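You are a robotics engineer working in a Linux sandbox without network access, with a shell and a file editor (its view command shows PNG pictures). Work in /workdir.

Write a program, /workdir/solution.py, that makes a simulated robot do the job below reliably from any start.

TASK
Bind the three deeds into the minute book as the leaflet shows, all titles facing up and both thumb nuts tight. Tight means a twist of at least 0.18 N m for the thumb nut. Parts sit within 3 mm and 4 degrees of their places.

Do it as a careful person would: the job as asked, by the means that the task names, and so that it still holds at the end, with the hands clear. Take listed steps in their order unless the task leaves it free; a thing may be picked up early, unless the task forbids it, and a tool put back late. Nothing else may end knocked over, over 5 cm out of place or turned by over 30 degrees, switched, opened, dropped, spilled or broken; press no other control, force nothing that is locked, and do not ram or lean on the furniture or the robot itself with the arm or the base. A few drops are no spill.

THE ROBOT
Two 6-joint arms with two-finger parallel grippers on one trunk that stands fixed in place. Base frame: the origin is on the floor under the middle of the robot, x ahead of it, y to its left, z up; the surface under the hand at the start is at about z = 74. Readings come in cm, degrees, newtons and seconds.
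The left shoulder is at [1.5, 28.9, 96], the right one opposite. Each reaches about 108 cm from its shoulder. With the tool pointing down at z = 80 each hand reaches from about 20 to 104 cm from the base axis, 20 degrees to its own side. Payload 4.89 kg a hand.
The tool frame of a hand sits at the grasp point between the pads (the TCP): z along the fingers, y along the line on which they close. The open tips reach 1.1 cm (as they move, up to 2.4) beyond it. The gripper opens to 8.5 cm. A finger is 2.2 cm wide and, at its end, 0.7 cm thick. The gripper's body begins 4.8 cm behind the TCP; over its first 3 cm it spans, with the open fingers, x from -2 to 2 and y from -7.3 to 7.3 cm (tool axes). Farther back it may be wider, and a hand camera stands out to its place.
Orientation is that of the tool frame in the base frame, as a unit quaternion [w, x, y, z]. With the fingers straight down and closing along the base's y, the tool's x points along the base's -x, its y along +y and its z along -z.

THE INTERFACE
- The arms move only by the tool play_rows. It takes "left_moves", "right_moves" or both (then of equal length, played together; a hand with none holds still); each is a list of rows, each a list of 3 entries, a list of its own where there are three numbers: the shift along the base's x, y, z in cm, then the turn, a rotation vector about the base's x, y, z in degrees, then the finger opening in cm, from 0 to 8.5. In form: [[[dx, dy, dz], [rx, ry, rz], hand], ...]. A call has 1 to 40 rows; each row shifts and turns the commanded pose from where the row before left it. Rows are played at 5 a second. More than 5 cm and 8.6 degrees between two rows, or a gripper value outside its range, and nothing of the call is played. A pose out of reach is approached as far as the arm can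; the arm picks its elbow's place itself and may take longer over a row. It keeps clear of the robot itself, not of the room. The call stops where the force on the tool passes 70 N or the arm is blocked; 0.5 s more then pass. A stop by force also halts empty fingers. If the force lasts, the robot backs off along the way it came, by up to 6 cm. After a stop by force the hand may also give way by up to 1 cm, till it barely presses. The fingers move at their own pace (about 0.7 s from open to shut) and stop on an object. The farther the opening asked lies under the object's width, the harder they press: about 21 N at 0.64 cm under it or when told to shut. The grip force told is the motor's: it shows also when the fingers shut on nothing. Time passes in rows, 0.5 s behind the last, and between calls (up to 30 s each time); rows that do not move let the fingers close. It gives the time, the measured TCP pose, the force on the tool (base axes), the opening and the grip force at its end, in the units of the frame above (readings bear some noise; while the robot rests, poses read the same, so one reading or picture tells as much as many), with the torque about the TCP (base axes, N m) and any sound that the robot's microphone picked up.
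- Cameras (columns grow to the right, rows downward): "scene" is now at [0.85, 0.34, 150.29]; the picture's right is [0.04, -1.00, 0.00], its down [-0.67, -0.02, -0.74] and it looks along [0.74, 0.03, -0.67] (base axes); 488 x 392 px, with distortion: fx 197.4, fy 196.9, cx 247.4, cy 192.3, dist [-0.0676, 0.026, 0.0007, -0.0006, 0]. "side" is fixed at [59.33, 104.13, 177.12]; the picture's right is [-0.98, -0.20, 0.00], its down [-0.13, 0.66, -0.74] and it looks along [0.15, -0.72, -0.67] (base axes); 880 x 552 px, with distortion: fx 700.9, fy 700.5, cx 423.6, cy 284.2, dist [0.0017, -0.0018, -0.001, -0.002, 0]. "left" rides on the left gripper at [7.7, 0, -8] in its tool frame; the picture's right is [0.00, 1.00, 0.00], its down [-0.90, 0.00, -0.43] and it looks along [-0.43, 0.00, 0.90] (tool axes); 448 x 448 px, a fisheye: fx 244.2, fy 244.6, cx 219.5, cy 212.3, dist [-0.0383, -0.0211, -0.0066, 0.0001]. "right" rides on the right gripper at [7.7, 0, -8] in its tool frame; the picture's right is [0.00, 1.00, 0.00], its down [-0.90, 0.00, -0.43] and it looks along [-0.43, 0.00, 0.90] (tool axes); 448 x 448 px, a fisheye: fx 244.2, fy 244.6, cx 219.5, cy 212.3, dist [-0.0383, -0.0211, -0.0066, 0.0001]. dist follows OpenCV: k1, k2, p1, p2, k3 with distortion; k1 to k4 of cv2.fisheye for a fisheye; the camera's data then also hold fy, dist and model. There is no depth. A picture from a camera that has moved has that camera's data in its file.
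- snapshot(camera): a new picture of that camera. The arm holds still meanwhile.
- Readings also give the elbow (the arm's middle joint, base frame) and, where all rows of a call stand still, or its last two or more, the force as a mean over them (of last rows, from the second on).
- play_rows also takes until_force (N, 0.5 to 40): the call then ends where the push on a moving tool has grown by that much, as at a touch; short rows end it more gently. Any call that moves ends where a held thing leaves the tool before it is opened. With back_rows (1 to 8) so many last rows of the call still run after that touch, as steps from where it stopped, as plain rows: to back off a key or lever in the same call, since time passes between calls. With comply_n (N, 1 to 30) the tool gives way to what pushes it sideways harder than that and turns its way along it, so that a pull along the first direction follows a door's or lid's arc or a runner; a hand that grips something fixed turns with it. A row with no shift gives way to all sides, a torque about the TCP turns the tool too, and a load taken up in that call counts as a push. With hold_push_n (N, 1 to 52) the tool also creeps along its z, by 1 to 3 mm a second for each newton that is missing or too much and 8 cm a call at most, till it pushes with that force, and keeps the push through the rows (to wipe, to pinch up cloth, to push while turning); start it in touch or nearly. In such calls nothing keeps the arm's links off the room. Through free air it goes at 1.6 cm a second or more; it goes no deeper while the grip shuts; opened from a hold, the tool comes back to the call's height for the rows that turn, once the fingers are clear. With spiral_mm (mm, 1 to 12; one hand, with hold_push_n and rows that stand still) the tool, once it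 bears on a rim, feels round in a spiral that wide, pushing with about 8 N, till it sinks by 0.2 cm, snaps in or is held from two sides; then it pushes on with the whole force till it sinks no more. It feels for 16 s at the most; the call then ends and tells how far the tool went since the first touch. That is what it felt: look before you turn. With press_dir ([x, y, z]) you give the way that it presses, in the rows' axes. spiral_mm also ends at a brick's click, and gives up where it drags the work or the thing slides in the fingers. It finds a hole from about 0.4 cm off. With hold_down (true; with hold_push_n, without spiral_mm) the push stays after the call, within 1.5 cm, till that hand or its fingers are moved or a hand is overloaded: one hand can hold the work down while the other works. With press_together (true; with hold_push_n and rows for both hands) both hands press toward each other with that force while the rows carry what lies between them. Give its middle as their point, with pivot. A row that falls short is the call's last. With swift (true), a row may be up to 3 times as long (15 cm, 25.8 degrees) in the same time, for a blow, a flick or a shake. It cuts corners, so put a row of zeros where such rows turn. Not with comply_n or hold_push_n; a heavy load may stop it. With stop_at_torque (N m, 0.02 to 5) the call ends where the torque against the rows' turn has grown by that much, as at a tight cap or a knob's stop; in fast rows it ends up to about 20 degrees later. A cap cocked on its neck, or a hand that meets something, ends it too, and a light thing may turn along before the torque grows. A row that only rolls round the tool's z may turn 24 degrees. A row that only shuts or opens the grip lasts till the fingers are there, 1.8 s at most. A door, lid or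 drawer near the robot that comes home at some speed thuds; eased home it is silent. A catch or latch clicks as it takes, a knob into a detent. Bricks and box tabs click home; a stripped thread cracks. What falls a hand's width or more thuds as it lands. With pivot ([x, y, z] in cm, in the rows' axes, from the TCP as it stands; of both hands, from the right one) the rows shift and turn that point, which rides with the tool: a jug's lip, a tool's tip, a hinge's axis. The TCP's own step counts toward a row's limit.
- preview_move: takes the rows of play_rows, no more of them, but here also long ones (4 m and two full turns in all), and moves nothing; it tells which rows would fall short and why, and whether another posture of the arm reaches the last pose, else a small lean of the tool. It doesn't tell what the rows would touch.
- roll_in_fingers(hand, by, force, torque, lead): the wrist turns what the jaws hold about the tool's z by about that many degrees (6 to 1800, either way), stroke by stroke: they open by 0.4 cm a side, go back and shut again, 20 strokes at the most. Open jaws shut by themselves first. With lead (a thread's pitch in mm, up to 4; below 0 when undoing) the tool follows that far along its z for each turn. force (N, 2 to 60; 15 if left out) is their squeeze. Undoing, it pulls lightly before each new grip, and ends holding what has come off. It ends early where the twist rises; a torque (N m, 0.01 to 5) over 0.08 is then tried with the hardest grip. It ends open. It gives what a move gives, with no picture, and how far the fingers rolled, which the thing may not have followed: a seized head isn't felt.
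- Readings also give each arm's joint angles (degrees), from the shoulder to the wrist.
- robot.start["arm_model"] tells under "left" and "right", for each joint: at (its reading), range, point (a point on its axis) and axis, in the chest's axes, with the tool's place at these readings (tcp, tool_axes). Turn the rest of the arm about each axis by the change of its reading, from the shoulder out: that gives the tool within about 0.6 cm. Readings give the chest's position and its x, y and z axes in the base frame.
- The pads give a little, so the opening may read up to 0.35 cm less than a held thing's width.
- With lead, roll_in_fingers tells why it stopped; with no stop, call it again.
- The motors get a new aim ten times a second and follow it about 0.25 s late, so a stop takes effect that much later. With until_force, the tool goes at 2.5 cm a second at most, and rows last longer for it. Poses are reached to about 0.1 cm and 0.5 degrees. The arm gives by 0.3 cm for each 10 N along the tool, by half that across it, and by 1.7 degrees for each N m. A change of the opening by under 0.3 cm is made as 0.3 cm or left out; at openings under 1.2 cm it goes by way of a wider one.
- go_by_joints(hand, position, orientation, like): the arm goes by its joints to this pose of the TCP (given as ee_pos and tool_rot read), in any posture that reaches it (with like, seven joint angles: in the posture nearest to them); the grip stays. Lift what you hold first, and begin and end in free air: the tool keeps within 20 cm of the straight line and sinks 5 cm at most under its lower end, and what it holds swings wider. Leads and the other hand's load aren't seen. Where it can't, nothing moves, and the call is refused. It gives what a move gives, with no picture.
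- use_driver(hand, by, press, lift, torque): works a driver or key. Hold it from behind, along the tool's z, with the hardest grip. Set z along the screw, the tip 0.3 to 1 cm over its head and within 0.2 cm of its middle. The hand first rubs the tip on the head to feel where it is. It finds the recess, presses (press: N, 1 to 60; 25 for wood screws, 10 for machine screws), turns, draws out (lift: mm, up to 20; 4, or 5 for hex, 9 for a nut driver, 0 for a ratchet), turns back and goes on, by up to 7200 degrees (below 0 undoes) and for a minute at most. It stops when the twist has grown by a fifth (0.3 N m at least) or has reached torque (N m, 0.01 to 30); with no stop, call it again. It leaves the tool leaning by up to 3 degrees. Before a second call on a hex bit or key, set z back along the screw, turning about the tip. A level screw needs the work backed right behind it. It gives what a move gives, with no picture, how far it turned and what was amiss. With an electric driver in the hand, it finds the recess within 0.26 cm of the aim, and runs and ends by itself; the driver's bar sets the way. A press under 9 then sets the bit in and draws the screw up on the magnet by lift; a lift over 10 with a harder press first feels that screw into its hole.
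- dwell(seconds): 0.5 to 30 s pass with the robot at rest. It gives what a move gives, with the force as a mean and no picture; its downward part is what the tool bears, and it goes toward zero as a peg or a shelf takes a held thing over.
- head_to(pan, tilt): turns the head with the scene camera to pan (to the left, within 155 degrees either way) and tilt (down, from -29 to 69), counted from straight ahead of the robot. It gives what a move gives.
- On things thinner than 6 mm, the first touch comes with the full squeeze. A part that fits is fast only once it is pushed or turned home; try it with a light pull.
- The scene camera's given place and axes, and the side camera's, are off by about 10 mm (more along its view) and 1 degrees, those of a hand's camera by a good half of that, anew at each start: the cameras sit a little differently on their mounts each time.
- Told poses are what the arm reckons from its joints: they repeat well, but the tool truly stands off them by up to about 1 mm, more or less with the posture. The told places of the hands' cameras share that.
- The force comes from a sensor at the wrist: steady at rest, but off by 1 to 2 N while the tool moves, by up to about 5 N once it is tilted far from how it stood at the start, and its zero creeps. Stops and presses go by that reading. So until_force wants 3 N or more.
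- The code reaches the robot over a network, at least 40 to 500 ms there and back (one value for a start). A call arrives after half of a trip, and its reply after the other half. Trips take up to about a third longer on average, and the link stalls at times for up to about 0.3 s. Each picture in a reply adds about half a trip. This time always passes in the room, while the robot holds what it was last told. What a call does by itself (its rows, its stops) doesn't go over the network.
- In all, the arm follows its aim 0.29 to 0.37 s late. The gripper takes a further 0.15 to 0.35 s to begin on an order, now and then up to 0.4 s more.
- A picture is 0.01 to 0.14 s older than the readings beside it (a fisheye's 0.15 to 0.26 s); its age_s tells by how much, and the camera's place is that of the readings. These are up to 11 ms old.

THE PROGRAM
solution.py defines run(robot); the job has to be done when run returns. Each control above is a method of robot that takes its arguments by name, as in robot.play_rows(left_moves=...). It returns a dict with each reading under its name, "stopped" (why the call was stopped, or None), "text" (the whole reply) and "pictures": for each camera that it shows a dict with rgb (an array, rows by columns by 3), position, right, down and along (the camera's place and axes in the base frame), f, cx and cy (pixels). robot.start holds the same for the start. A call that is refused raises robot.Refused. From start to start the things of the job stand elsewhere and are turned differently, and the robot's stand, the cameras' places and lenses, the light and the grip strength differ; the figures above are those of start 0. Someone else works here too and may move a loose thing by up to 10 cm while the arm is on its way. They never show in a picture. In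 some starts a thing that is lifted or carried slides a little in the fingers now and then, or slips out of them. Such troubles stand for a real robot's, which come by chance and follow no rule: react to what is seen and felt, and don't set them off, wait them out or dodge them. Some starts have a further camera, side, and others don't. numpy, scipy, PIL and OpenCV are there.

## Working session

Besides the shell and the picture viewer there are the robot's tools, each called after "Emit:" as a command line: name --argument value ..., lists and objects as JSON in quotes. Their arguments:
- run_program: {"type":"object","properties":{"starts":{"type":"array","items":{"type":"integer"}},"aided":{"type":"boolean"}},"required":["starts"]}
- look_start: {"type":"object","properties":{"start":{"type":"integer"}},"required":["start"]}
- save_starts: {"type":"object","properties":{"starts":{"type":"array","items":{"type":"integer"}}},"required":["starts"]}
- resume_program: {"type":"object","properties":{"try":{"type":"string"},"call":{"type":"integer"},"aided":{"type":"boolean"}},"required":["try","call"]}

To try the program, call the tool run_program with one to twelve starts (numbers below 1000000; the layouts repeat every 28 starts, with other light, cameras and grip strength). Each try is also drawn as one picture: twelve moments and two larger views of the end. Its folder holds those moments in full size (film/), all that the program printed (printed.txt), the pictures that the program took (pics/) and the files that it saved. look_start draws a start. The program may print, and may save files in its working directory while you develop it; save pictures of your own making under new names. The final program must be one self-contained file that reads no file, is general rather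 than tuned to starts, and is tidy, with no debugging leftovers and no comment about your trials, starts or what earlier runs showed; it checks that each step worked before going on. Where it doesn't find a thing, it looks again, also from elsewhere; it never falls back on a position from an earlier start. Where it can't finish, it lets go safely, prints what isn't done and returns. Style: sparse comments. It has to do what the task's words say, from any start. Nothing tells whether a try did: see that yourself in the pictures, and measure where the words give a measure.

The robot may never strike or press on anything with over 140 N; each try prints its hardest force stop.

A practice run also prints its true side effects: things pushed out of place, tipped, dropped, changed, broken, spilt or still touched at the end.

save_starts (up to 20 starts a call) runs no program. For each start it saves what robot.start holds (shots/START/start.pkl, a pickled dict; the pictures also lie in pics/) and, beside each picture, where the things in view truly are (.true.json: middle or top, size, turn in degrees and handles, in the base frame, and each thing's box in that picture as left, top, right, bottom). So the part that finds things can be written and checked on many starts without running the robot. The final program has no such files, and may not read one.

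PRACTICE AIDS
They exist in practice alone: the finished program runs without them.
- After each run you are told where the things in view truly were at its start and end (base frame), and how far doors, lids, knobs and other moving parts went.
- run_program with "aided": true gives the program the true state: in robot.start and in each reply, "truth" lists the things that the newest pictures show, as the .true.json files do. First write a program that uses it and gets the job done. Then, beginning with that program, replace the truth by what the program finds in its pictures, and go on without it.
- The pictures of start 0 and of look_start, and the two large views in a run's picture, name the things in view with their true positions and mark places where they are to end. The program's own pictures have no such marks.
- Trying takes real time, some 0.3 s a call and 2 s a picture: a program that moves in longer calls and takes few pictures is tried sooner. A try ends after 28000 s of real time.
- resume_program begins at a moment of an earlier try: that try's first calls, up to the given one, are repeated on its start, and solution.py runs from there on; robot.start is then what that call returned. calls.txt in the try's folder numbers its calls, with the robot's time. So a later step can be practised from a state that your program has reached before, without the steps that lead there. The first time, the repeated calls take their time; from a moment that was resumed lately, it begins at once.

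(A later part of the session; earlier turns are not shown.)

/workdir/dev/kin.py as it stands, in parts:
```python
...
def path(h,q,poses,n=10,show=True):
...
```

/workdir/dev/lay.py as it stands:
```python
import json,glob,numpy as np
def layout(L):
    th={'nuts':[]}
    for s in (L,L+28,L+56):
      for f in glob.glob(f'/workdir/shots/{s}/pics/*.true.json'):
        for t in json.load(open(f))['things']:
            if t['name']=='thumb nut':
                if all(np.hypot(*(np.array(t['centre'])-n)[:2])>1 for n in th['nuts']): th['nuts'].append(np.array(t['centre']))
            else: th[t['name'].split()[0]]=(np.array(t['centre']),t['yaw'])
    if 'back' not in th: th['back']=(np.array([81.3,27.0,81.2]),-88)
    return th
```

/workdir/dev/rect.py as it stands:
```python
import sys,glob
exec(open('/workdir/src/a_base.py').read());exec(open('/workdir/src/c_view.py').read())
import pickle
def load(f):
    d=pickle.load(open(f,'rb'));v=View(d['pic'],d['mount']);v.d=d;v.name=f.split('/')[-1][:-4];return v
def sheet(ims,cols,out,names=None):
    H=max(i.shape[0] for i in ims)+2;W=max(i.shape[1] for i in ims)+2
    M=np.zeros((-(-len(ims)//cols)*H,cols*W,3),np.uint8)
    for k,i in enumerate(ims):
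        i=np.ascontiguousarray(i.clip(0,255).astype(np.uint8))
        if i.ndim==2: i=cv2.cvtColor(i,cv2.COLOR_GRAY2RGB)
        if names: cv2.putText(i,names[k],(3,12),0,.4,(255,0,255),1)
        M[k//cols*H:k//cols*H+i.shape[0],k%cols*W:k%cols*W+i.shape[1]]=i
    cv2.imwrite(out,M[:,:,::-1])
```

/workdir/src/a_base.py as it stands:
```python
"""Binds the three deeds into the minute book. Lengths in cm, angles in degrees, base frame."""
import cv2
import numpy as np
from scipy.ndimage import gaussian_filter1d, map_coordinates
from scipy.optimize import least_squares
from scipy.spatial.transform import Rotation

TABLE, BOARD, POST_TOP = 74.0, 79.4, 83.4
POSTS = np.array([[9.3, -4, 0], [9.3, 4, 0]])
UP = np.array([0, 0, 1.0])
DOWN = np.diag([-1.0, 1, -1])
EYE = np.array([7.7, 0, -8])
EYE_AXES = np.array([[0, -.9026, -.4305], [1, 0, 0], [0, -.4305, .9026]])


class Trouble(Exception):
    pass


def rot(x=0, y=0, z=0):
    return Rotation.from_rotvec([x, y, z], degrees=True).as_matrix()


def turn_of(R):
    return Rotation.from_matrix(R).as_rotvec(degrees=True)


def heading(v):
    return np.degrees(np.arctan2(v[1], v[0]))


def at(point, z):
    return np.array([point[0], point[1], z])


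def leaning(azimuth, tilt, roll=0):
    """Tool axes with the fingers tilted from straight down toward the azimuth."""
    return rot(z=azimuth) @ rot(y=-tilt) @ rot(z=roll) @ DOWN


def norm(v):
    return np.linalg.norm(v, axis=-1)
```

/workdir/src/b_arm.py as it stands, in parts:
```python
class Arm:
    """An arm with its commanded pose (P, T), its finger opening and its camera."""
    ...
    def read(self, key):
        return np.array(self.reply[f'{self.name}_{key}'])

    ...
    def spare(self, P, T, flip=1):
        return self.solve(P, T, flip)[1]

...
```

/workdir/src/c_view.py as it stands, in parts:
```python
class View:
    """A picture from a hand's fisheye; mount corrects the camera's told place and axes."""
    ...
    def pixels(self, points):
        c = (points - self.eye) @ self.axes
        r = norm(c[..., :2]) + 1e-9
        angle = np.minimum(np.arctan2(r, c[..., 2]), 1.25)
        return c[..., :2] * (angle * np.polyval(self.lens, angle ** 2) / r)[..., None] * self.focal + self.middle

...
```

View /workdir/w/m.png

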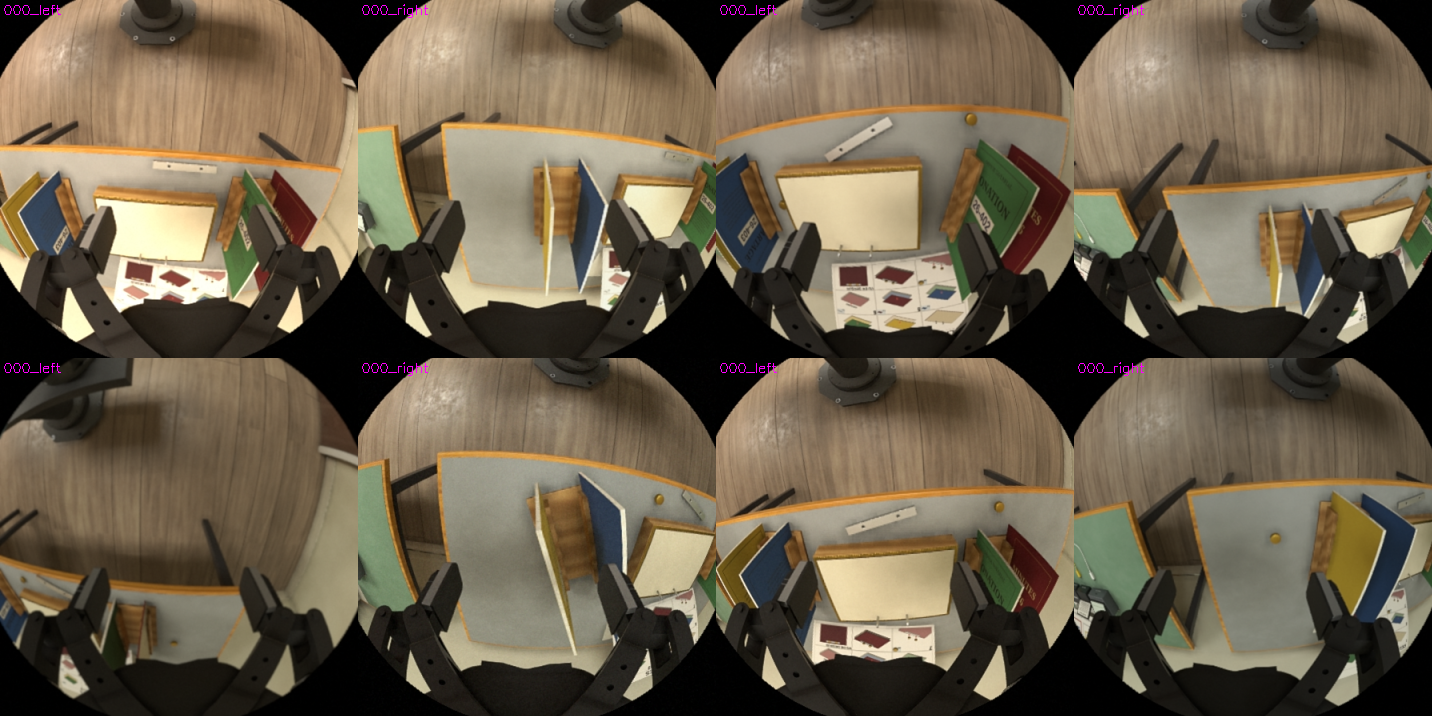

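```bash
cd /workdir && cat dev/e11.py; python - <<'E'
import pickle,numpy as np
for s in range(28):
    d=pickle.load(open(f'shots/{s}/start.pkl','rb'))
    print(s,d['left_ee_pos'],d['left_tool_rot'],np.round(d['left_joint angles']).astype(int),d['right_ee_pos'],d['right_tool_rot'],np.round(d['right_joint angles']).astype(int))
E
```

```text
def tip(gap): return np.interp(gap,[0,2,3,4,6,8.5],[2.4,2.33,2.27,2.17,1.85,1.1])
def pinch(spot,T,gap):
    c=np.array([[x,y,tip(gap)] for x in(-1.1,1.1) for y in(-gap/2,gap/2)])@T.T
    low=c[np.argsort(c[:,2])]
    w=np.exp(-(c[:,2]-low[0,2])/.35);P=spot-(c*w[:,None]).sum(0)/w.sum()
    y=T[:,1];P=P-y*((P-spot)@y)
    return P+[0,0,spot[2]-(P[2]+low[0,2])]
def run(robot):
    VERB[0]=0
    L,R=Arm(robot,'left'),Arm(robot,'right')
    L.travel(park(L));R.travel(park(R))
    pose=np.array([79.2,28.9,BOARD,0])
    for arm in (L,R):
        az=arm.bearing(pose[:3]);views=[]
        for tilt,roll,d in((10,0,36),(25,-80*arm.side,36),(25,80*arm.side,36),(35,150*-arm.side,30)):
            p=aimed(arm,pose[:3],leaning(az,tilt,roll),d)
            if abs(roll)>100: arm.travel(((arm.P+p[0])/2,leaning(az,tilt,0)))
            arm.travel(p);views.append(arm.look('cal'))
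        pose1,arm.mount,q=fit_board(views,pose,arm is R);print(pose1,arm.mount,q)
        if arm is L: pose=pose1
        arm.travel(((arm.P+park(arm)[0])/2,leaning(az,20,-70*arm.side)),park(arm))
    book,B=pose[:3],rot(z=pose[3]);book[2]=BOARD;top=81.6
    for a in ((R,L,[75.4,-2.9],-5,96,.6,21,-8),(L,R,[81.1,58.4],-3,96,.6,21,0),(R,L,[76.2,6.1],-5,96,.6,21,-8),(L,R,[81.5,67.4],-3,97,.4,22,0)):
        for k in range(3):
            try: lay(*a,book,B);break
            except Trouble as e: print('RETRY',e)
    VERB[0]=1
    for n,c,az,spot in ((0,[73.7,48.6],0,[2,8,0]),(1,[58.2,20.3],0,[2,-8,0])):
        T=leaning(az,0);P=pinch(at(c,74.6),T,2.5)
        L.travel((at(P,95),T),gap=4);L.look('nut');L.travel((P+[0,0,8],T));L.look('nut');L.move((P,T),step=2);L.grip(0)
        Q=pinch(at(book+B@spot,top+.65),T,2.5)
        L.travel((at(P,92),T),(at(Q,92),T),(Q+[0,0,1],T));L.move((Q,T),step=.5);L.grip(4);L.travel((at(Q,95),T))
    T=rot(z=4)@rot(y=-7)@rot(z=90)@DOWN;P=pinch(np.array([63.9,30.1,74.2]),T,2)
    L.travel((at(P,95),T),gap=2.9);L.look('bar');L.travel((P+[-1,0,10],T));L.look('bar');L.move((P,T),step=2,until_force=6);L.grip(0)
    L.move((P+[-.6,0,3],T));L.grip(0);print(L.reply['left_mean force'])
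    T=B@rot(z=90)@DOWN;Q=pinch(at(book+B@[-4,0,0],top+.5),T,2)
    L.travel((P+[-2,0,14],T),(at(Q,92),T),(Q+[0,0,1],T));L.look('held');L.move((Q-[0,0,.6],T),step=.25,until_force=4);L.grip(3.5);L.travel((at(Q,93),T));L.look('staged')
    tell(robot,'clamp')
    T=B@leaning(-90,45,180);t=TRUTH['clamp bar']['centre'];Q=pinch(at(t,top+.15),T,2)
    L.travel((Q+[0,0,7],T));L.look('lean');L.move((Q,T),step=1);L.look('lean');L.grip(0);L.look('lean')
    post=book+B@[9.3,0,0];Q2=pinch(at(post,POST_TOP+.55),T,2)
    L.travel((Q+[0,0,4],T),(Q2+[-2.5,0,1],T),(Q2+[-2.5,0,0],T));L.look('hover');L.travel((Q2,T));L.look('hover');tell(robot,'clamp')
0 [54.97, 11.05, 110.47] [0.0, 0.0, 1.0, 0.0] [19 10  0 85 95 90 19] [57.11, -35.49, 112.99] [-0.001, 0.0, 1.0, 0.0] [-8  1  0 91 92 90 -8]
1 [59.03, 24.24, 108.17] [0.0, 0.0, 1.0, 0.0] [ 5  8  0 91 98 90  5] [64.46, -21.47, 103.98] [0.0, 0.0, 1.0, 0.0] [  7  17   0  86 102  90   7]
2 [50.47, 34.0, 108.28] [0.0, 0.0, 1.0, 0.0] [ -7  -8   0 106  98  90  -7] [54.07, -14.72, 105.57] [0.0, 0.002, 1.0, 0.001] [ 16   7   0  95 102  90  16]
3 [52.06, 20.78, 110.52] [0.0, 0.0, 1.0, 0.0] [ 9  0  0 96 96 90  9] [62.98, -20.5, 110.75] [0.0, 0.0, 1.0, 0.0] [ 8 14  0 79 93 90  8]
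4 [58.28, 17.0, 111.01] [0.0, 0.0, 1.0, 0.0] [12 10  0 84 94 90 12] [50.61, -31.24, 109.34] [0.0, 0.0, 1.0, 0.0] [ -3  -7   0 104  97  90  -3]
5 [68.85, 33.58, 105.73] [0.0, 0.0, 1.0, 0.0] [ -5  18   0  81 100  90  -5] [52.34, -20.03, 107.9] [0.0, 0.0, 1.0, 0.0] [10  1  0 98 99 90 10]
6 [64.25, 32.81, 111.28] [-0.002, 0.002, 1.0, -0.002] [-4 11  0 82 93 90 -4] [56.85, -27.73, 108.74] [0.0, 0.0, 1.0, 0.0] [ 1  3  0 95 98 90  1]
7 [37.24, 63.74, 105.07] [0.0, 0.0, 1.0, 0.0] [-55 -18   0 118 101  90 -55] [64.77, -22.64, 105.93] [0.0, 0.0, 1.0, 0.0] [  6  16   0  84 100  90   6]
8 [68.09, 42.5, 104.29] [0.0, 0.0, 1.0, 0.0] [-13  17   0  85 102  90 -13] [53.52, -16.55, 110.28] [0.0, 0.001, 1.0, 0.001] [14  4  0 91 96 90 14]
9 [57.5, 22.84, 105.6] [0.001, 0.0, 1.0, 0.0] [  6   7   0  96 102  90   6] [64.15, -17.04, 105.04] [0.0, 0.0, 1.0, 0.0] [ 11  18   0  82 100  90  11]
10 [55.48, 27.02, 106.17] [0.0, 0.0, 1.0, 0.0] [  2   2   0 100 102  90   2] [54.2, -14.48, 111.78] [0.0, 0.0, 1.0, 0.0] [16  6  0 87 93 90 16]
11 [42.16, 59.6, 103.55] [0.0, 0.0, 1.0, 0.0] [-45 -14   0 118 104  90 -45] [50.38, -24.53, 109.81] [0.001, -0.002, 1.0, 0.001] [  5  -4   0 101  96  90   5]
12 [42.58, 56.37, 112.69] [0.0, 0.0, 1.0, 0.0] [-41 -17   0 106  90  90 -41] [63.77, -41.79, 111.01] [0.0, 0.0, 1.0, 0.0] [-13  10   0  84  94  90 -13]
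13 [60.86, 30.56, 104.21] [0.0, 0.0, 1.0, 0.0] [ -2   9   0  96 104  90  -2] [53.18, -17.83, 111.77] [0.0, 0.001, 1.0, 0.0] [12  3  0 91 94 90 12]
14 [52.58, 19.52, 105.54] [0.002, 0.001, 1.0, 0.0] [ 11   2   0 101 103  90  11] [60.35, -34.06, 108.76] [0.001, 0.0, 1.0, 0.0] [-6  6  0 92 98 90 -6]
15 [58.03, 17.75, 108.02] [0.0, 0.001, 1.0, 0.0] [12 10  0 89 98 90 11] [50.59, -24.07, 110.25] [-0.001, 0.0, 1.0, 0.0] [  6  -4   0 100  96  90   6]
16 [63.65, 20.47, 108.22] [0.0, 0.0, 1.0, 0.0] [ 8 15  0 82 97 90  8] [52.57, -19.51, 111.39] [0.0, 0.0, 1.0, 0.0] [11  1  0 93 94 90 11]
17 [54.29, 14.22, 104.42] [0.001, -0.001, 1.0, 0.0] [ 16   8   0  96 104  90  16] [65.48, -37.29, 112.18] [0.001, 0.0, 1.0, 0.0] [-8 12  0 80 92 90 -8]
18 [49.8, 25.72, 111.24] [0.001, 0.0, 1.0, 0.0] [  4  -6   0 100  94  90   4] [63.87, -19.64, 107.52] [-0.001, 0.002, 1.0, 0.0] [ 9 16  0 81 97 90  9]
19 [38.43, 66.61, 105.94] [0.0, 0.0, 1.0, 0.0] [-56 -14   0 114 100  90 -56] [55.23, -9.43, 112.78] [0.0, 0.0, 1.0, 0.001] [20 11  0 80 91 90 20]
20 [51.17, 22.89, 112.96] [0.0, 0.0, 1.0, 0.0] [ 7 -3  0 95 92 90  7] [53.21, -17.51, 110.41] [-0.001, 0.0, 1.0, 0.0] [13  3  0 92 96 90 13]
21 [58.89, 32.64, 109.33] [-0.001, 0.0, 1.0, -0.001] [-4  4  0 93 97 90 -4] [50.03, -25.3, 111.57] [0.0, 0.001, 1.0, 0.0] [ 4 -5  0 99 94 90  4]
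22 [63.39, 26.38, 111.69] [0.0, 0.0, 1.0, 0.0] [ 2 12  0 80 92 90  2] [53.02, -18.11, 103.56] [0.001, 0.0, 1.0, 0.0] [ 12   4   0 101 106  90  12]
23 [53.32, 17.33, 111.37] [0.0, 0.0, 1.0, 0.0] [13  3  0 91 94 90 13] [55.28, -27.77, 104.94] [0.0, 0.0, 1.0, 0.0] [  1   2   0 102 104  90   1]
24 [54.71, 12.12, 102.68] [0.0, 0.0, 1.0, 0.0] [ 18  11   0  95 106  90  18] [64.77, -33.01, 110.25] [0.0, 0.0, 1.0, 0.0] [-4 12  0 83 95 90 -4]
25 [52.86, 18.54, 112.75] [0.0, 0.0, 1.0, 0.0] [12  2  0 90 92 90 12] [60.08, -40.15, 111.86] [0.0, 0.001, 1.0, 0.0] [-12   4   0  89  93  90 -12]
26 [54.8, 11.7, 107.07] [0.0, 0.0, 1.0, 0.0] [ 18  10   0  90 100  90  18] [58.51, -29.2, 107.92] [0.001, 0.0, 1.0, 0.0] [-1  5  0 94 99 90 -1]
27 [59.52, 20.09, 107.35] [0.0, 0.0, 1.0, 0.0] [ 9 10  0 89 99 90  9] [51.48, -22.34, 110.82] [0.0, 0.001, 1.0, 0.001] [ 8 -2  0 97 95 90  8]
```

```bash
cd /workdir && cat > dev/t9.py <<'E'
import sys;sys.path.insert(0,'/workdir/dev')
exec(open('/workdir/src/a_base.py').read());exec(open('/workdir/src/b_arm.py').read())
from lay import layout
import pickle,json,glob
class Rb: start=pickle.load(open('/workdir/shots/0/start.pkl','rb'))
L_,R_=Arm(Rb,'left'),Arm(Rb,'right')
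for L in range(28):
    th=layout(L);c,yaw=th['back'];B=rot(z=yaw+90)
    out='%2d'%L
    for p in POSTS:
        p=at(c+B@p,85.2);out+=' | %.0f %.0f L %.1f R %.1f'%(p[0],p[1],L_.spare(p,DOWN),R_.spare(p,DOWN))
    out+=' || '+' '.join('%s %.0f %.0f %.0f'%(k[0],*th[k][0][:2],(th[k][1]+90)%180-90) for k in('yellow','blue','green','red') if k in th)
    print(out)
E
python dev/t9.py
```

```text
 0 | 95 -1 L -7.4 R -6.8 | 96 7 L -4.9 R -11.0 || y 83 -32 1 b 83 -24 1 g 83 27 -5 r 84 36 -5
 1 | 93 16 L 1.2 R -12.6 | 92 24 L 3.3 R -17.2 || y 83 -17 -3 b 84 -8 -3 g 81 48 8 r 80 57 8
 2 | 89 25 L 6.9 R -14.8 | 89 33 L 8.3 R -19.9 || y 75 -3 -5 b 76 6 -5 g 81 58 -3 r 82 67 -3
 3 | 92 12 L 0.3 R -10.2 | 93 20 L 2.3 R -14.9 || y 84 -22 -21 b 87 -14 -21 g 87 44 -3 r 88 53 -3
 4 | 90 1 L -1.9 R -3.2 | 91 9 L 0.6 R -7.6 || y 75 -31 -10 b 77 -23 -10 g 91 35 6 r 91 44 6
 5 | 98 21 L -3.3 R -20.2 | 98 29 L -1.3 R -24.4 || y 89 -13 3 b 89 -4 3 g 86 51 -7 r 87 60 -7
 6 | 94 12 L -1.8 R -11.6 | 95 19 L -0.1 R -16.5 || y 79 -22 5 b 78 -13 5 g 84 38 -2 r 84 47 -2
 7 | 95 15 L -1.7 R -14.6 | 96 23 L -0.4 R -19.7 || y 81 -18 16 b 78 -9 16 g 85 46 -3 r 85 55 -3
 8 | 88 26 L 7.5 R -15.2 | 88 34 L 9.1 R -20.2 || y 86 -8 4 b 86 1 4 g 80 55 19 r 77 64 19
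 9 | 93 21 L 1.7 R -16.0 | 93 29 L 3.1 R -21.0 || y 78 -14 -16 b 80 -6 -16 g 92 55 -15 r 94 63 -15
10 | 93 20 L 2.0 R -14.9 | 93 28 L 3.8 R -19.6 || y 87 -14 -9 b 88 -5 -9 g 80 53 -21 r 84 61 -21
11 | 96 9 L -4.7 R -11.9 | 97 17 L -2.6 R -16.4 || y 85 -25 7 b 84 -16 7 g 90 41 -8 r 92 50 -8
12 | 93 -3 L -6.4 R -3.6 | 94 5 L -3.9 R -8.0 || y 74 -33 -14 b 76 -24 -14 g 86 30 -9 r 87 39 -9
13 | 91 19 L 3.2 R -13.5 | 92 27 L 4.7 R -18.5 || y 79 -13 -16 b 82 -4 -16 g 80 54 -19 r 83 62 -19
14 | 89 17 L 4.9 R -9.9 | 88 25 L 7.7 R -14.1 || y 77 -13 2 b 77 -4 2 g 79 42 5 r 78 51 5
15 | 92 8 L -1.0 R -8.2 | 92 16 L 1.8 R -12.3 || y 91 -24 -7 b 92 -15 -7 g 78 42 -12 r 80 51 -12
16 | 98 13 L -5.5 R -15.8 | 99 21 L -3.9 R -20.5 || y 88 -20 20 b 85 -12 20 g 94 44 -13 r 96 53 -13
17 | 91 -1 L -4.0 R -3.3 | 92 7 L -1.3 R -7.5 || y 89 -34 6 b 88 -25 6 g 85 30 3 r 84 39 3
18 | 96 21 L -1.1 R -18.8 | 96 29 L 0.7 R -23.3 || y 87 -14 -11 b 89 -6 -11 g 83 55 -8 r 84 64 -8
19 | 91 23 L 4.8 R -15.4 | 90 31 L 6.4 R -20.2 || y 84 -11 15 b 82 -2 15 g 80 56 15 r 78 65 15
20 | 92 20 L 2.7 R -14.3 | 92 28 L 4.2 R -19.2 || y 84 -13 -6 b 85 -4 -6 g 84 55 12 r 82 64 12
21 | 91 15 L 2.5 R -10.4 | 90 23 L 5.5 R -14.4 || y 81 -19 2 b 81 -10 2 g 80 47 4 r 79 56 4
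22 | 97 11 L -4.3 R -13.6 | 98 19 L -2.8 R -18.4 || y 87 -19 -1 b 87 -10 -1 g 92 43 -2 r 93 52 -2
23 | 93 14 L 0.2 R -11.5 | 93 22 L 2.2 R -16.1 || y 86 -20 -7 b 87 -11 -7 g 88 47 3 r 88 56 3
24 | 95 8 L -3.5 R -9.9 | 95 16 L -0.9 R -14.1 || y 86 -21 -3 b 86 -12 -3 g 80 40 -13 r 82 49 -13
25 | 92 -3 L -5.9 R -3.0 | 93 5 L -3.3 R -7.2 || y 84 -37 17 b 82 -28 17 g 86 30 -16 r 88 39 -16
26 | 91 1 L -3.1 R -3.6 | 92 9 L -0.7 R -8.1 || y 74 -29 -6 b 75 -20 -6 g 91 34 0 r 91 43 0
27 | 96 10 L -3.9 R -12.6 | 96 18 L -1.4 R -16.7 || y 94 -24 13 b 92 -16 13 g 83 37 12 r 81 46 12
```

```bash
cd /workdir && cat > dev/t10.py <<'E'
import sys;sys.path.insert(0,'/workdir/dev')
exec(open('/workdir/dev/rect.py').read())
from lay import layout
import os,matplotlib
E
python -c "import matplotlib" ; cat > dev/t10.py <<'E'
import sys;sys.path.insert(0,'/workdir/dev')
exec(open('/workdir/dev/rect.py').read())
from lay import layout
import os
np.set_printoptions(precision=2,suppress=True,linewidth=200)
res={}
for s in sorted(int(x) for x in os.listdir('/workdir/shots')):
    d=pickle.load(open(f'/workdir/shots/{s}/start.pkl','rb'));th=layout(s%28)
    for h in('left','right'):
        v=View(d['pictures'][h],np.zeros(6))
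        for k in('yellow','blue','green','red'):
            if k not in th: continue
            c,yaw=th[k];u=rot(z=yaw)[:,0];n=rot(z=yaw)[:,1]
            if n@(th['back'][0]-c)<0:n=-n
            if n@(v.eye-c)<8: continue
            pts=np.array([at(c,z)+a*u for z in(94,93,92) for a in np.linspace(-13,0,14)*np.sign(u[0])])
            uv=v.pixels(pts);ok=(norm(uv-v.middle)<215)&(uv[:,1]<245)
            if ok.sum()<10: continue
            col=np.median([v.rgb[int(y),int(x)] for x,y in uv[ok]],0)
            res.setdefault(k,[]).append(np.r_[s,col,np.log((col[0]+8)/(col[1]+8)),np.log((col[2]+8)/(col[1]+8))])
        c=th['back'][0];pts=np.array([[c[0]-18,c[1]+y,74] for y in np.linspace(-40,40,40)]);uv=v.pixels(pts);ok=(norm(uv-v.middle)<200)&(uv[:,1]<245)
        if ok.sum()>10:
            col=np.median([v.rgb[int(y),int(x)] for x,y in uv[ok]],0);res.setdefault('table',[]).append(np.r_[s,col,np.log((col[0]+8)/(col[1]+8)),np.log((col[2]+8)/(col[1]+8))])
        pts=np.array([[c[0]-7,c[1]+y,79.4] for y in np.linspace(-12,12,40)]);uv=v.pixels(pts);ok=(norm(uv-v.middle)<200)&(uv[:,1]<265)
        if ok.sum()>10:
            col=np.median([v.rgb[int(y),int(x)] for x,y in uv[ok]],0);res.setdefault('board',[]).append(np.r_[s,col,np.log((col[0]+8)/(col[1]+8)),np.log((col[2]+8)/(col[1]+8))])
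for k,a in res.items():
    a=np.array(a);print(k,len(a));print(np.percentile(a[:,1:],[0,5,25,50,75,95,100],axis=0))
E
python dev/t10.py
```

```text
table 94
[[101.    79.    69.    -0.06  -0.41]
 [118.25 115.23  98.33  -0.02  -0.17]
 [140.   134.   119.25   0.01  -0.13]
 [158.   149.   136.     0.03  -0.1 ]
 [170.75 164.5  151.38   0.06  -0.07]
 [193.4  185.02 168.     0.12  -0.04]
 [235.   203.   181.     0.23  -0.01]]
board 66
[[ 29.    43.    61.    -0.32  -0.28]
 [171.38 161.12 123.12   0.    -0.26]
 [201.75 186.62 149.25   0.04  -0.24]
 [214.5  200.25 162.75   0.07  -0.21]
 [234.25 216.5  178.75   0.08  -0.18]
 [254.   242.38 197.25   0.12  -0.14]
 [255.   255.   255.     0.14   0.3 ]]
blue 3
[[28.   43.   56.   -0.39  0.23]
 [28.4  43.2  56.8  -0.38  0.23]
 [30.   44.   60.   -0.33  0.23]
 [32.   45.   64.   -0.28  0.23]
 [35.5  49.5  67.   -0.26  0.27]
 [38.3  53.1  69.4  -0.25  0.3 ]
 [39.   54.   70.   -0.24  0.31]]
red 6
[[57.   15.   13.    0.88 -0.12]
 [58.38 15.75 14.    0.89 -0.11]
 [62.88 18.5  17.38  0.92 -0.08]
 [66.   21.   20.75  0.93 -0.06]
 [76.25 25.   23.75  1.01 -0.04]
 [82.   27.5  24.    1.06  0.01]
 [83.   28.   24.    1.07  0.03]]
green 3
[[44.   66.   32.   -0.42 -0.62]
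 [45.35 67.8  33.5  -0.42 -0.61]
 [50.75 75.   39.5  -0.39 -0.58]
 [57.5  84.   47.   -0.35 -0.55]
 [58.75 90.   49.5  -0.35 -0.53]
 [59.75 94.8  51.5  -0.34 -0.52]
 [60.   96.   52.   -0.34 -0.51]]Traceback (most recent call last):
  File "<string>", line 1, in <module>
    import matplotlib
ModuleNotFoundError: No module named 'matplotlib'
```

```bash
cd /workdir && for f in dev/e12.py dev/e13.py dev/e14.py; do echo "#### $f"; cat $f; done; grep -l spiral_mm dev/*.py; cut -c1-220 runs/018_start30/printed.txt | head -70
```

```text
#### dev/e12.py
def run(robot):
    VERB[0]=1
    L,R=Arm(robot,'left'),Arm(robot,'right');L.gap=0
    L.mount=np.array([-0.48,-0.09,-0.06,0.31,0.52,-0.17]);R.mount=np.array([0.18,-0.42,0.07,0.04,-0.5,-0.31])
    book,B=np.array([79.5,28.6,BOARD]),rot(z=1.0);top=81.6;post=book+B@[9.3,0,4]
    H=find_holes(L.look('h'),at(post,84.75),B,1);print('holes',H)
    L.shift(B@[-3.5,0,0]);v=L.look('t');print('tips',find_tips(v,post,B));L.shift(B@[3.5,0,0])
    L.shift(at(post-H.mean(0),0));L.settle()
    for dz in(.5,.3,.3,.3,.3):
        L.shift([0,0,-dz],step=.2);L.grip(0);L.look('d')
        if L.read('contact_force')[2]>3: break
    L.grip(3.5);L.travel((L.P+[0,0,6],L.T));L.look('laid');tell(robot,'clamp')
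    n=np.array([81.8,20.7,0])
    L.travel((at(n,95),DOWN));L.look('top')
    L.travel((at(post,93),DOWN));L.look('top')
    T=leaning(0,35);P=pinch(at(n,top+.35),T,2.5)
    L.travel((P+[0,0,6],T),gap=3.8);L.settle();L.look('n');L.move((P,T),step=1,until_force=5);L.look('n');L.grip(0);L.look('n')
    Q=pinch(at(post+B@[0,-4,0],POST_TOP+.35+.5),T,2.5)
    L.travel((at(P,Q[2]+1),T),(Q+[0,0,1],T));L.look('n');L.travel((Q,T));L.settle();L.look('n');tell(robot,'nut')
#### dev/e13.py
def run(robot):
    VERB[0]=0
    L,R,p,Q,T=prelude(robot);print(nutz(robot,L))
    for d in [(0,0),(.1,0),(.2,0),(.3,0),(-.1,0),(-.2,0),(-.3,0),(0,.1),(0,.2),(0,.3),(0,-.1),(0,-.2),(0,-.3),(0,0)]:
        L.move((at(L.P,Q[2]),T),(Q+[*d,0],T));P0=L.measured()[0]
        L.move((Q+[*d,-.9],T),step=.25);P1=L.measured()[0]
        print(d,P0-Q,P1-Q,L.read('contact_force'))
    print(nutz(robot,L));L.look('on')
    def about(a,dz=0):
        P,T=L.P,L.T;n=int(np.ceil(abs(a)/8))
        return [(at(p,0)+rot(z=a*k/n)@(P-at(p,0))+[0,0,dz*k/n],rot(z=a*k/n)@T) for k in range(1,n+1)]
    VERB[0]=1
    L.move(*about(-40),turn=8.5);print(nutz(robot,L))
    for s in range(8):
        VERB[0]=0;L.grip(3.4);L.move(*about(80),turn=8.5);L.grip(0);VERB[0]=1
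        L.move(*about(-80,-.05),turn=8.5);print(nutz(robot,L))
#### dev/e14.py
def run(robot):
    VERB[0]=0
    L,R,p,Q,T=prelude(robot);print(nutz(robot,L));VERB[0]=1
    Q=Q+[-.13,-.05,0];p=p+[-.05,-.05,0]
    L.move((Q,T));L.move((Q+[0,0,-.9],T),step=.25)
    def about(a,dz=0,per=8):
        P,T=L.P,L.T;n=int(np.ceil(abs(a)/per))
        return [(at(p,0)+rot(z=a*k/n)@(P-at(p,0))+[0,0,dz*k/n],rot(z=a*k/n)@T) for k in range(1,n+1)]
    L.move(*about(-40),turn=8.5);print(nutz(robot,L))
    L.shift([0,0,.6],step=.2);print('pull',nutz(robot,L));L.shift([0,0,-.4],step=.2)
    L.grip(3.3);L.move(*about(40),turn=8.5)
    C=pinch(at(p,82.85),T,2.5)+[.2,0,0];L.move((C,T));L.grip(0);L.look('n');L.grip(3.3)
    for A,n,Lh in ((.6,8,1.1),(.7,8,1.1),(.7,8,1.1),(.7,6,1.3),(.7,8,1.1),(.7,8,1.1)):
        way=[(C+[Lh*np.cos(t),A*np.clip(1.6*np.sin(t),-1,1),0],T) for t in np.arange(0,4*n+1)*2*np.pi/n]
        L.move(*way,(C,T));print(A,n,nutz(robot,L))
    L.look('n')
    for s in range(8):
        L.move(*about(40 if s==0 else 80),turn=8.5);L.grip(0)
        ok=L.move(*about(-80,per=4),turn=8.5,stop_at_torque=.25);print(nutz(robot,L))
        if not ok: break
        L.grip(3.3)
    L.grip(0);print(L.reply['text'])
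    for k in range(12):
        L.move(*about(-3),turn=8.5);print(nutz(robot,L))
    L.grip(3.3);print(nutz(robot,L))
feel 0.7 2
feel 0.3 1
feel 0.3 1
feel 0.3 8
feel 0.3 1
[([89.0, 24.8, 84.7], -65.0, 0)]
(0, 0) [ 0.03  0.01 -0.1 ] [ 0.04  0.01 -0.65] [0.7 0.7 6.2]
(0.1, 0) [ 0.11  0.07 -0.17] [ 0.1   0.05 -0.66] [0.6 0.5 5.6]
(0.2, 0) [ 0.24 -0.01 -0.16] [ 0.23 -0.01 -0.67] [0.9 1.  6.5]
(0.3, 0) [ 0.29  0.03 -0.11] [ 0.33  0.03 -0.67] [0.4 1.1 6.8]
(-0.1, 0) [-0.12 -0.01 -0.15] [-0.13 -0.01 -0.82] [1.  0.7 5.9]
(-0.2, 0) [-0.23  0.03 -0.15] [-0.2   0.02 -0.81] [1.1 0.1 6.2]
(-0.3, 0) [-0.26 -0.02 -0.18] [-0.24  0.04 -0.77] [1.4 1.3 5.7]
(0, 0.1) [ 0.03  0.14 -0.23] [-0.02  0.13 -0.79] [1.4 0.8 7.2]
(0, 0.2) [-0.01  0.23 -0.24] [-0.05  0.15 -0.75] [ 2.3 -1.8  7. ]
(0, 0.3) [ 0.02  0.33 -0.28] [-0.01  0.16 -0.65] [ 0.7 -3.9  8.8]
(0, -0.1) [-0.01 -0.08 -0.24] [-0.04  0.05 -0.53] [-1.5  3.  10.1]
(0, -0.2) [-0.03  0.02 -0.52] [-0.05  0.01 -0.53] [-0.1  5.9 12. ]
(0, -0.3) [-0.02 -0.06 -0.54] [-0.04 -0.06 -0.55] [-0.1  6.  12. ]
(0, 0) [-0.01 -0.02 -0.31] [-0.01  0.01 -0.55] [ 0.5  0.8 11.8]
[([88.8, 24.8, 84.0], -67.0, 0)]
t=481 l [88.49 25.04 86.17] dP [-0.02 -0.02  0.31] dR [-0.3 -0.7  0. ] F [0.3, 0.2, 12.6] M [-0.24, 0.29, -0.15] g 2.49 32.1 
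[([88.8, 24.7, 84.0], -107.0, 0)]
t=491 l [88.48 25.05 85.48] dP [-0.03 -0.01 -0.33] dR [-0.3 -0.1  0.1] F [1.3, -0.3, -0.3] M [-0.12, 0.15, -0.14] g 2.49 32.0 
[([88.8, 24.7, 84.0], 174.0, 0)]
t=500 l [88.5  25.04 85.44] dP [-0.01 -0.02 -0.32] dR [-0.4 -0.1 -0.1] F [1.5, 0.0, -0.1] M [-0.12, 0.2, -0.16] g 2.49 31.3 
[([88.8, 24.7, 83.9], 94.0, 0)]
t=509 l [88.5  25.04 85.33] dP [-0.01 -0.02 -0.38] dR [-0.3 -0.   0.2] F [1.5, -0.4, 0.1] M [-0.12, 0.22, -0.15] g 2.49 31.4 
[([88.8, 24.7, 83.9], 14.0, 0)]
t=518 l [88.5  24.98 85.28] dP [-0.01 -0.08 -0.38] dR [-0.3 -0.2  0.3] F [1.1, -0.7, -0.3] M [-0.11, 0.19, -0.14] g 2.49 31.2 
[([88.8, 24.7, 83.9], -66.0, 0)]
t=528 l [88.47 25.03 85.24] dP [-0.04 -0.03 -0.37] dR [-0.2 -0.2 -0. ] F [0.9, -0.1, -0.2] M [-0.11, 0.14, -0.15] g 2.49 31.6 
[([88.8, 24.7, 83.9], -145.0, 0)]
t=537 l [88.49 25.01 85.21] dP [-0.02 -0.05 -0.35] dR [-0.1 -0.1  0. ] F [2.0, 0.0, 2.7] M [-0.15, 0.2, -0.16] g 2.49 31.7 
[([88.8, 24.7, 83.8], 134.0, 0)]
t=546 l [88.44 25.03 85.22] dP [-0.07 -0.03 -0.29] dR [-0.1 -0.1  0. ] F [1.7, 0.1, 3.4] M [-0.09, 0.1, -0.12] g 2.49 32.1 
[([88.8, 24.7, 83.8], 54.0, 0)]
t=556 l [88.52 24.97 85.23] dP [ 0.01 -0.09 -0.23] dR [-0.5 -0.5  0.2] F [2.6, -1.6, 3.4] M [-0.15, 0.2, -0.17] g 2.49 31.8 
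[([88.8, 24.7, 83.8], -26.0, 0)]
```

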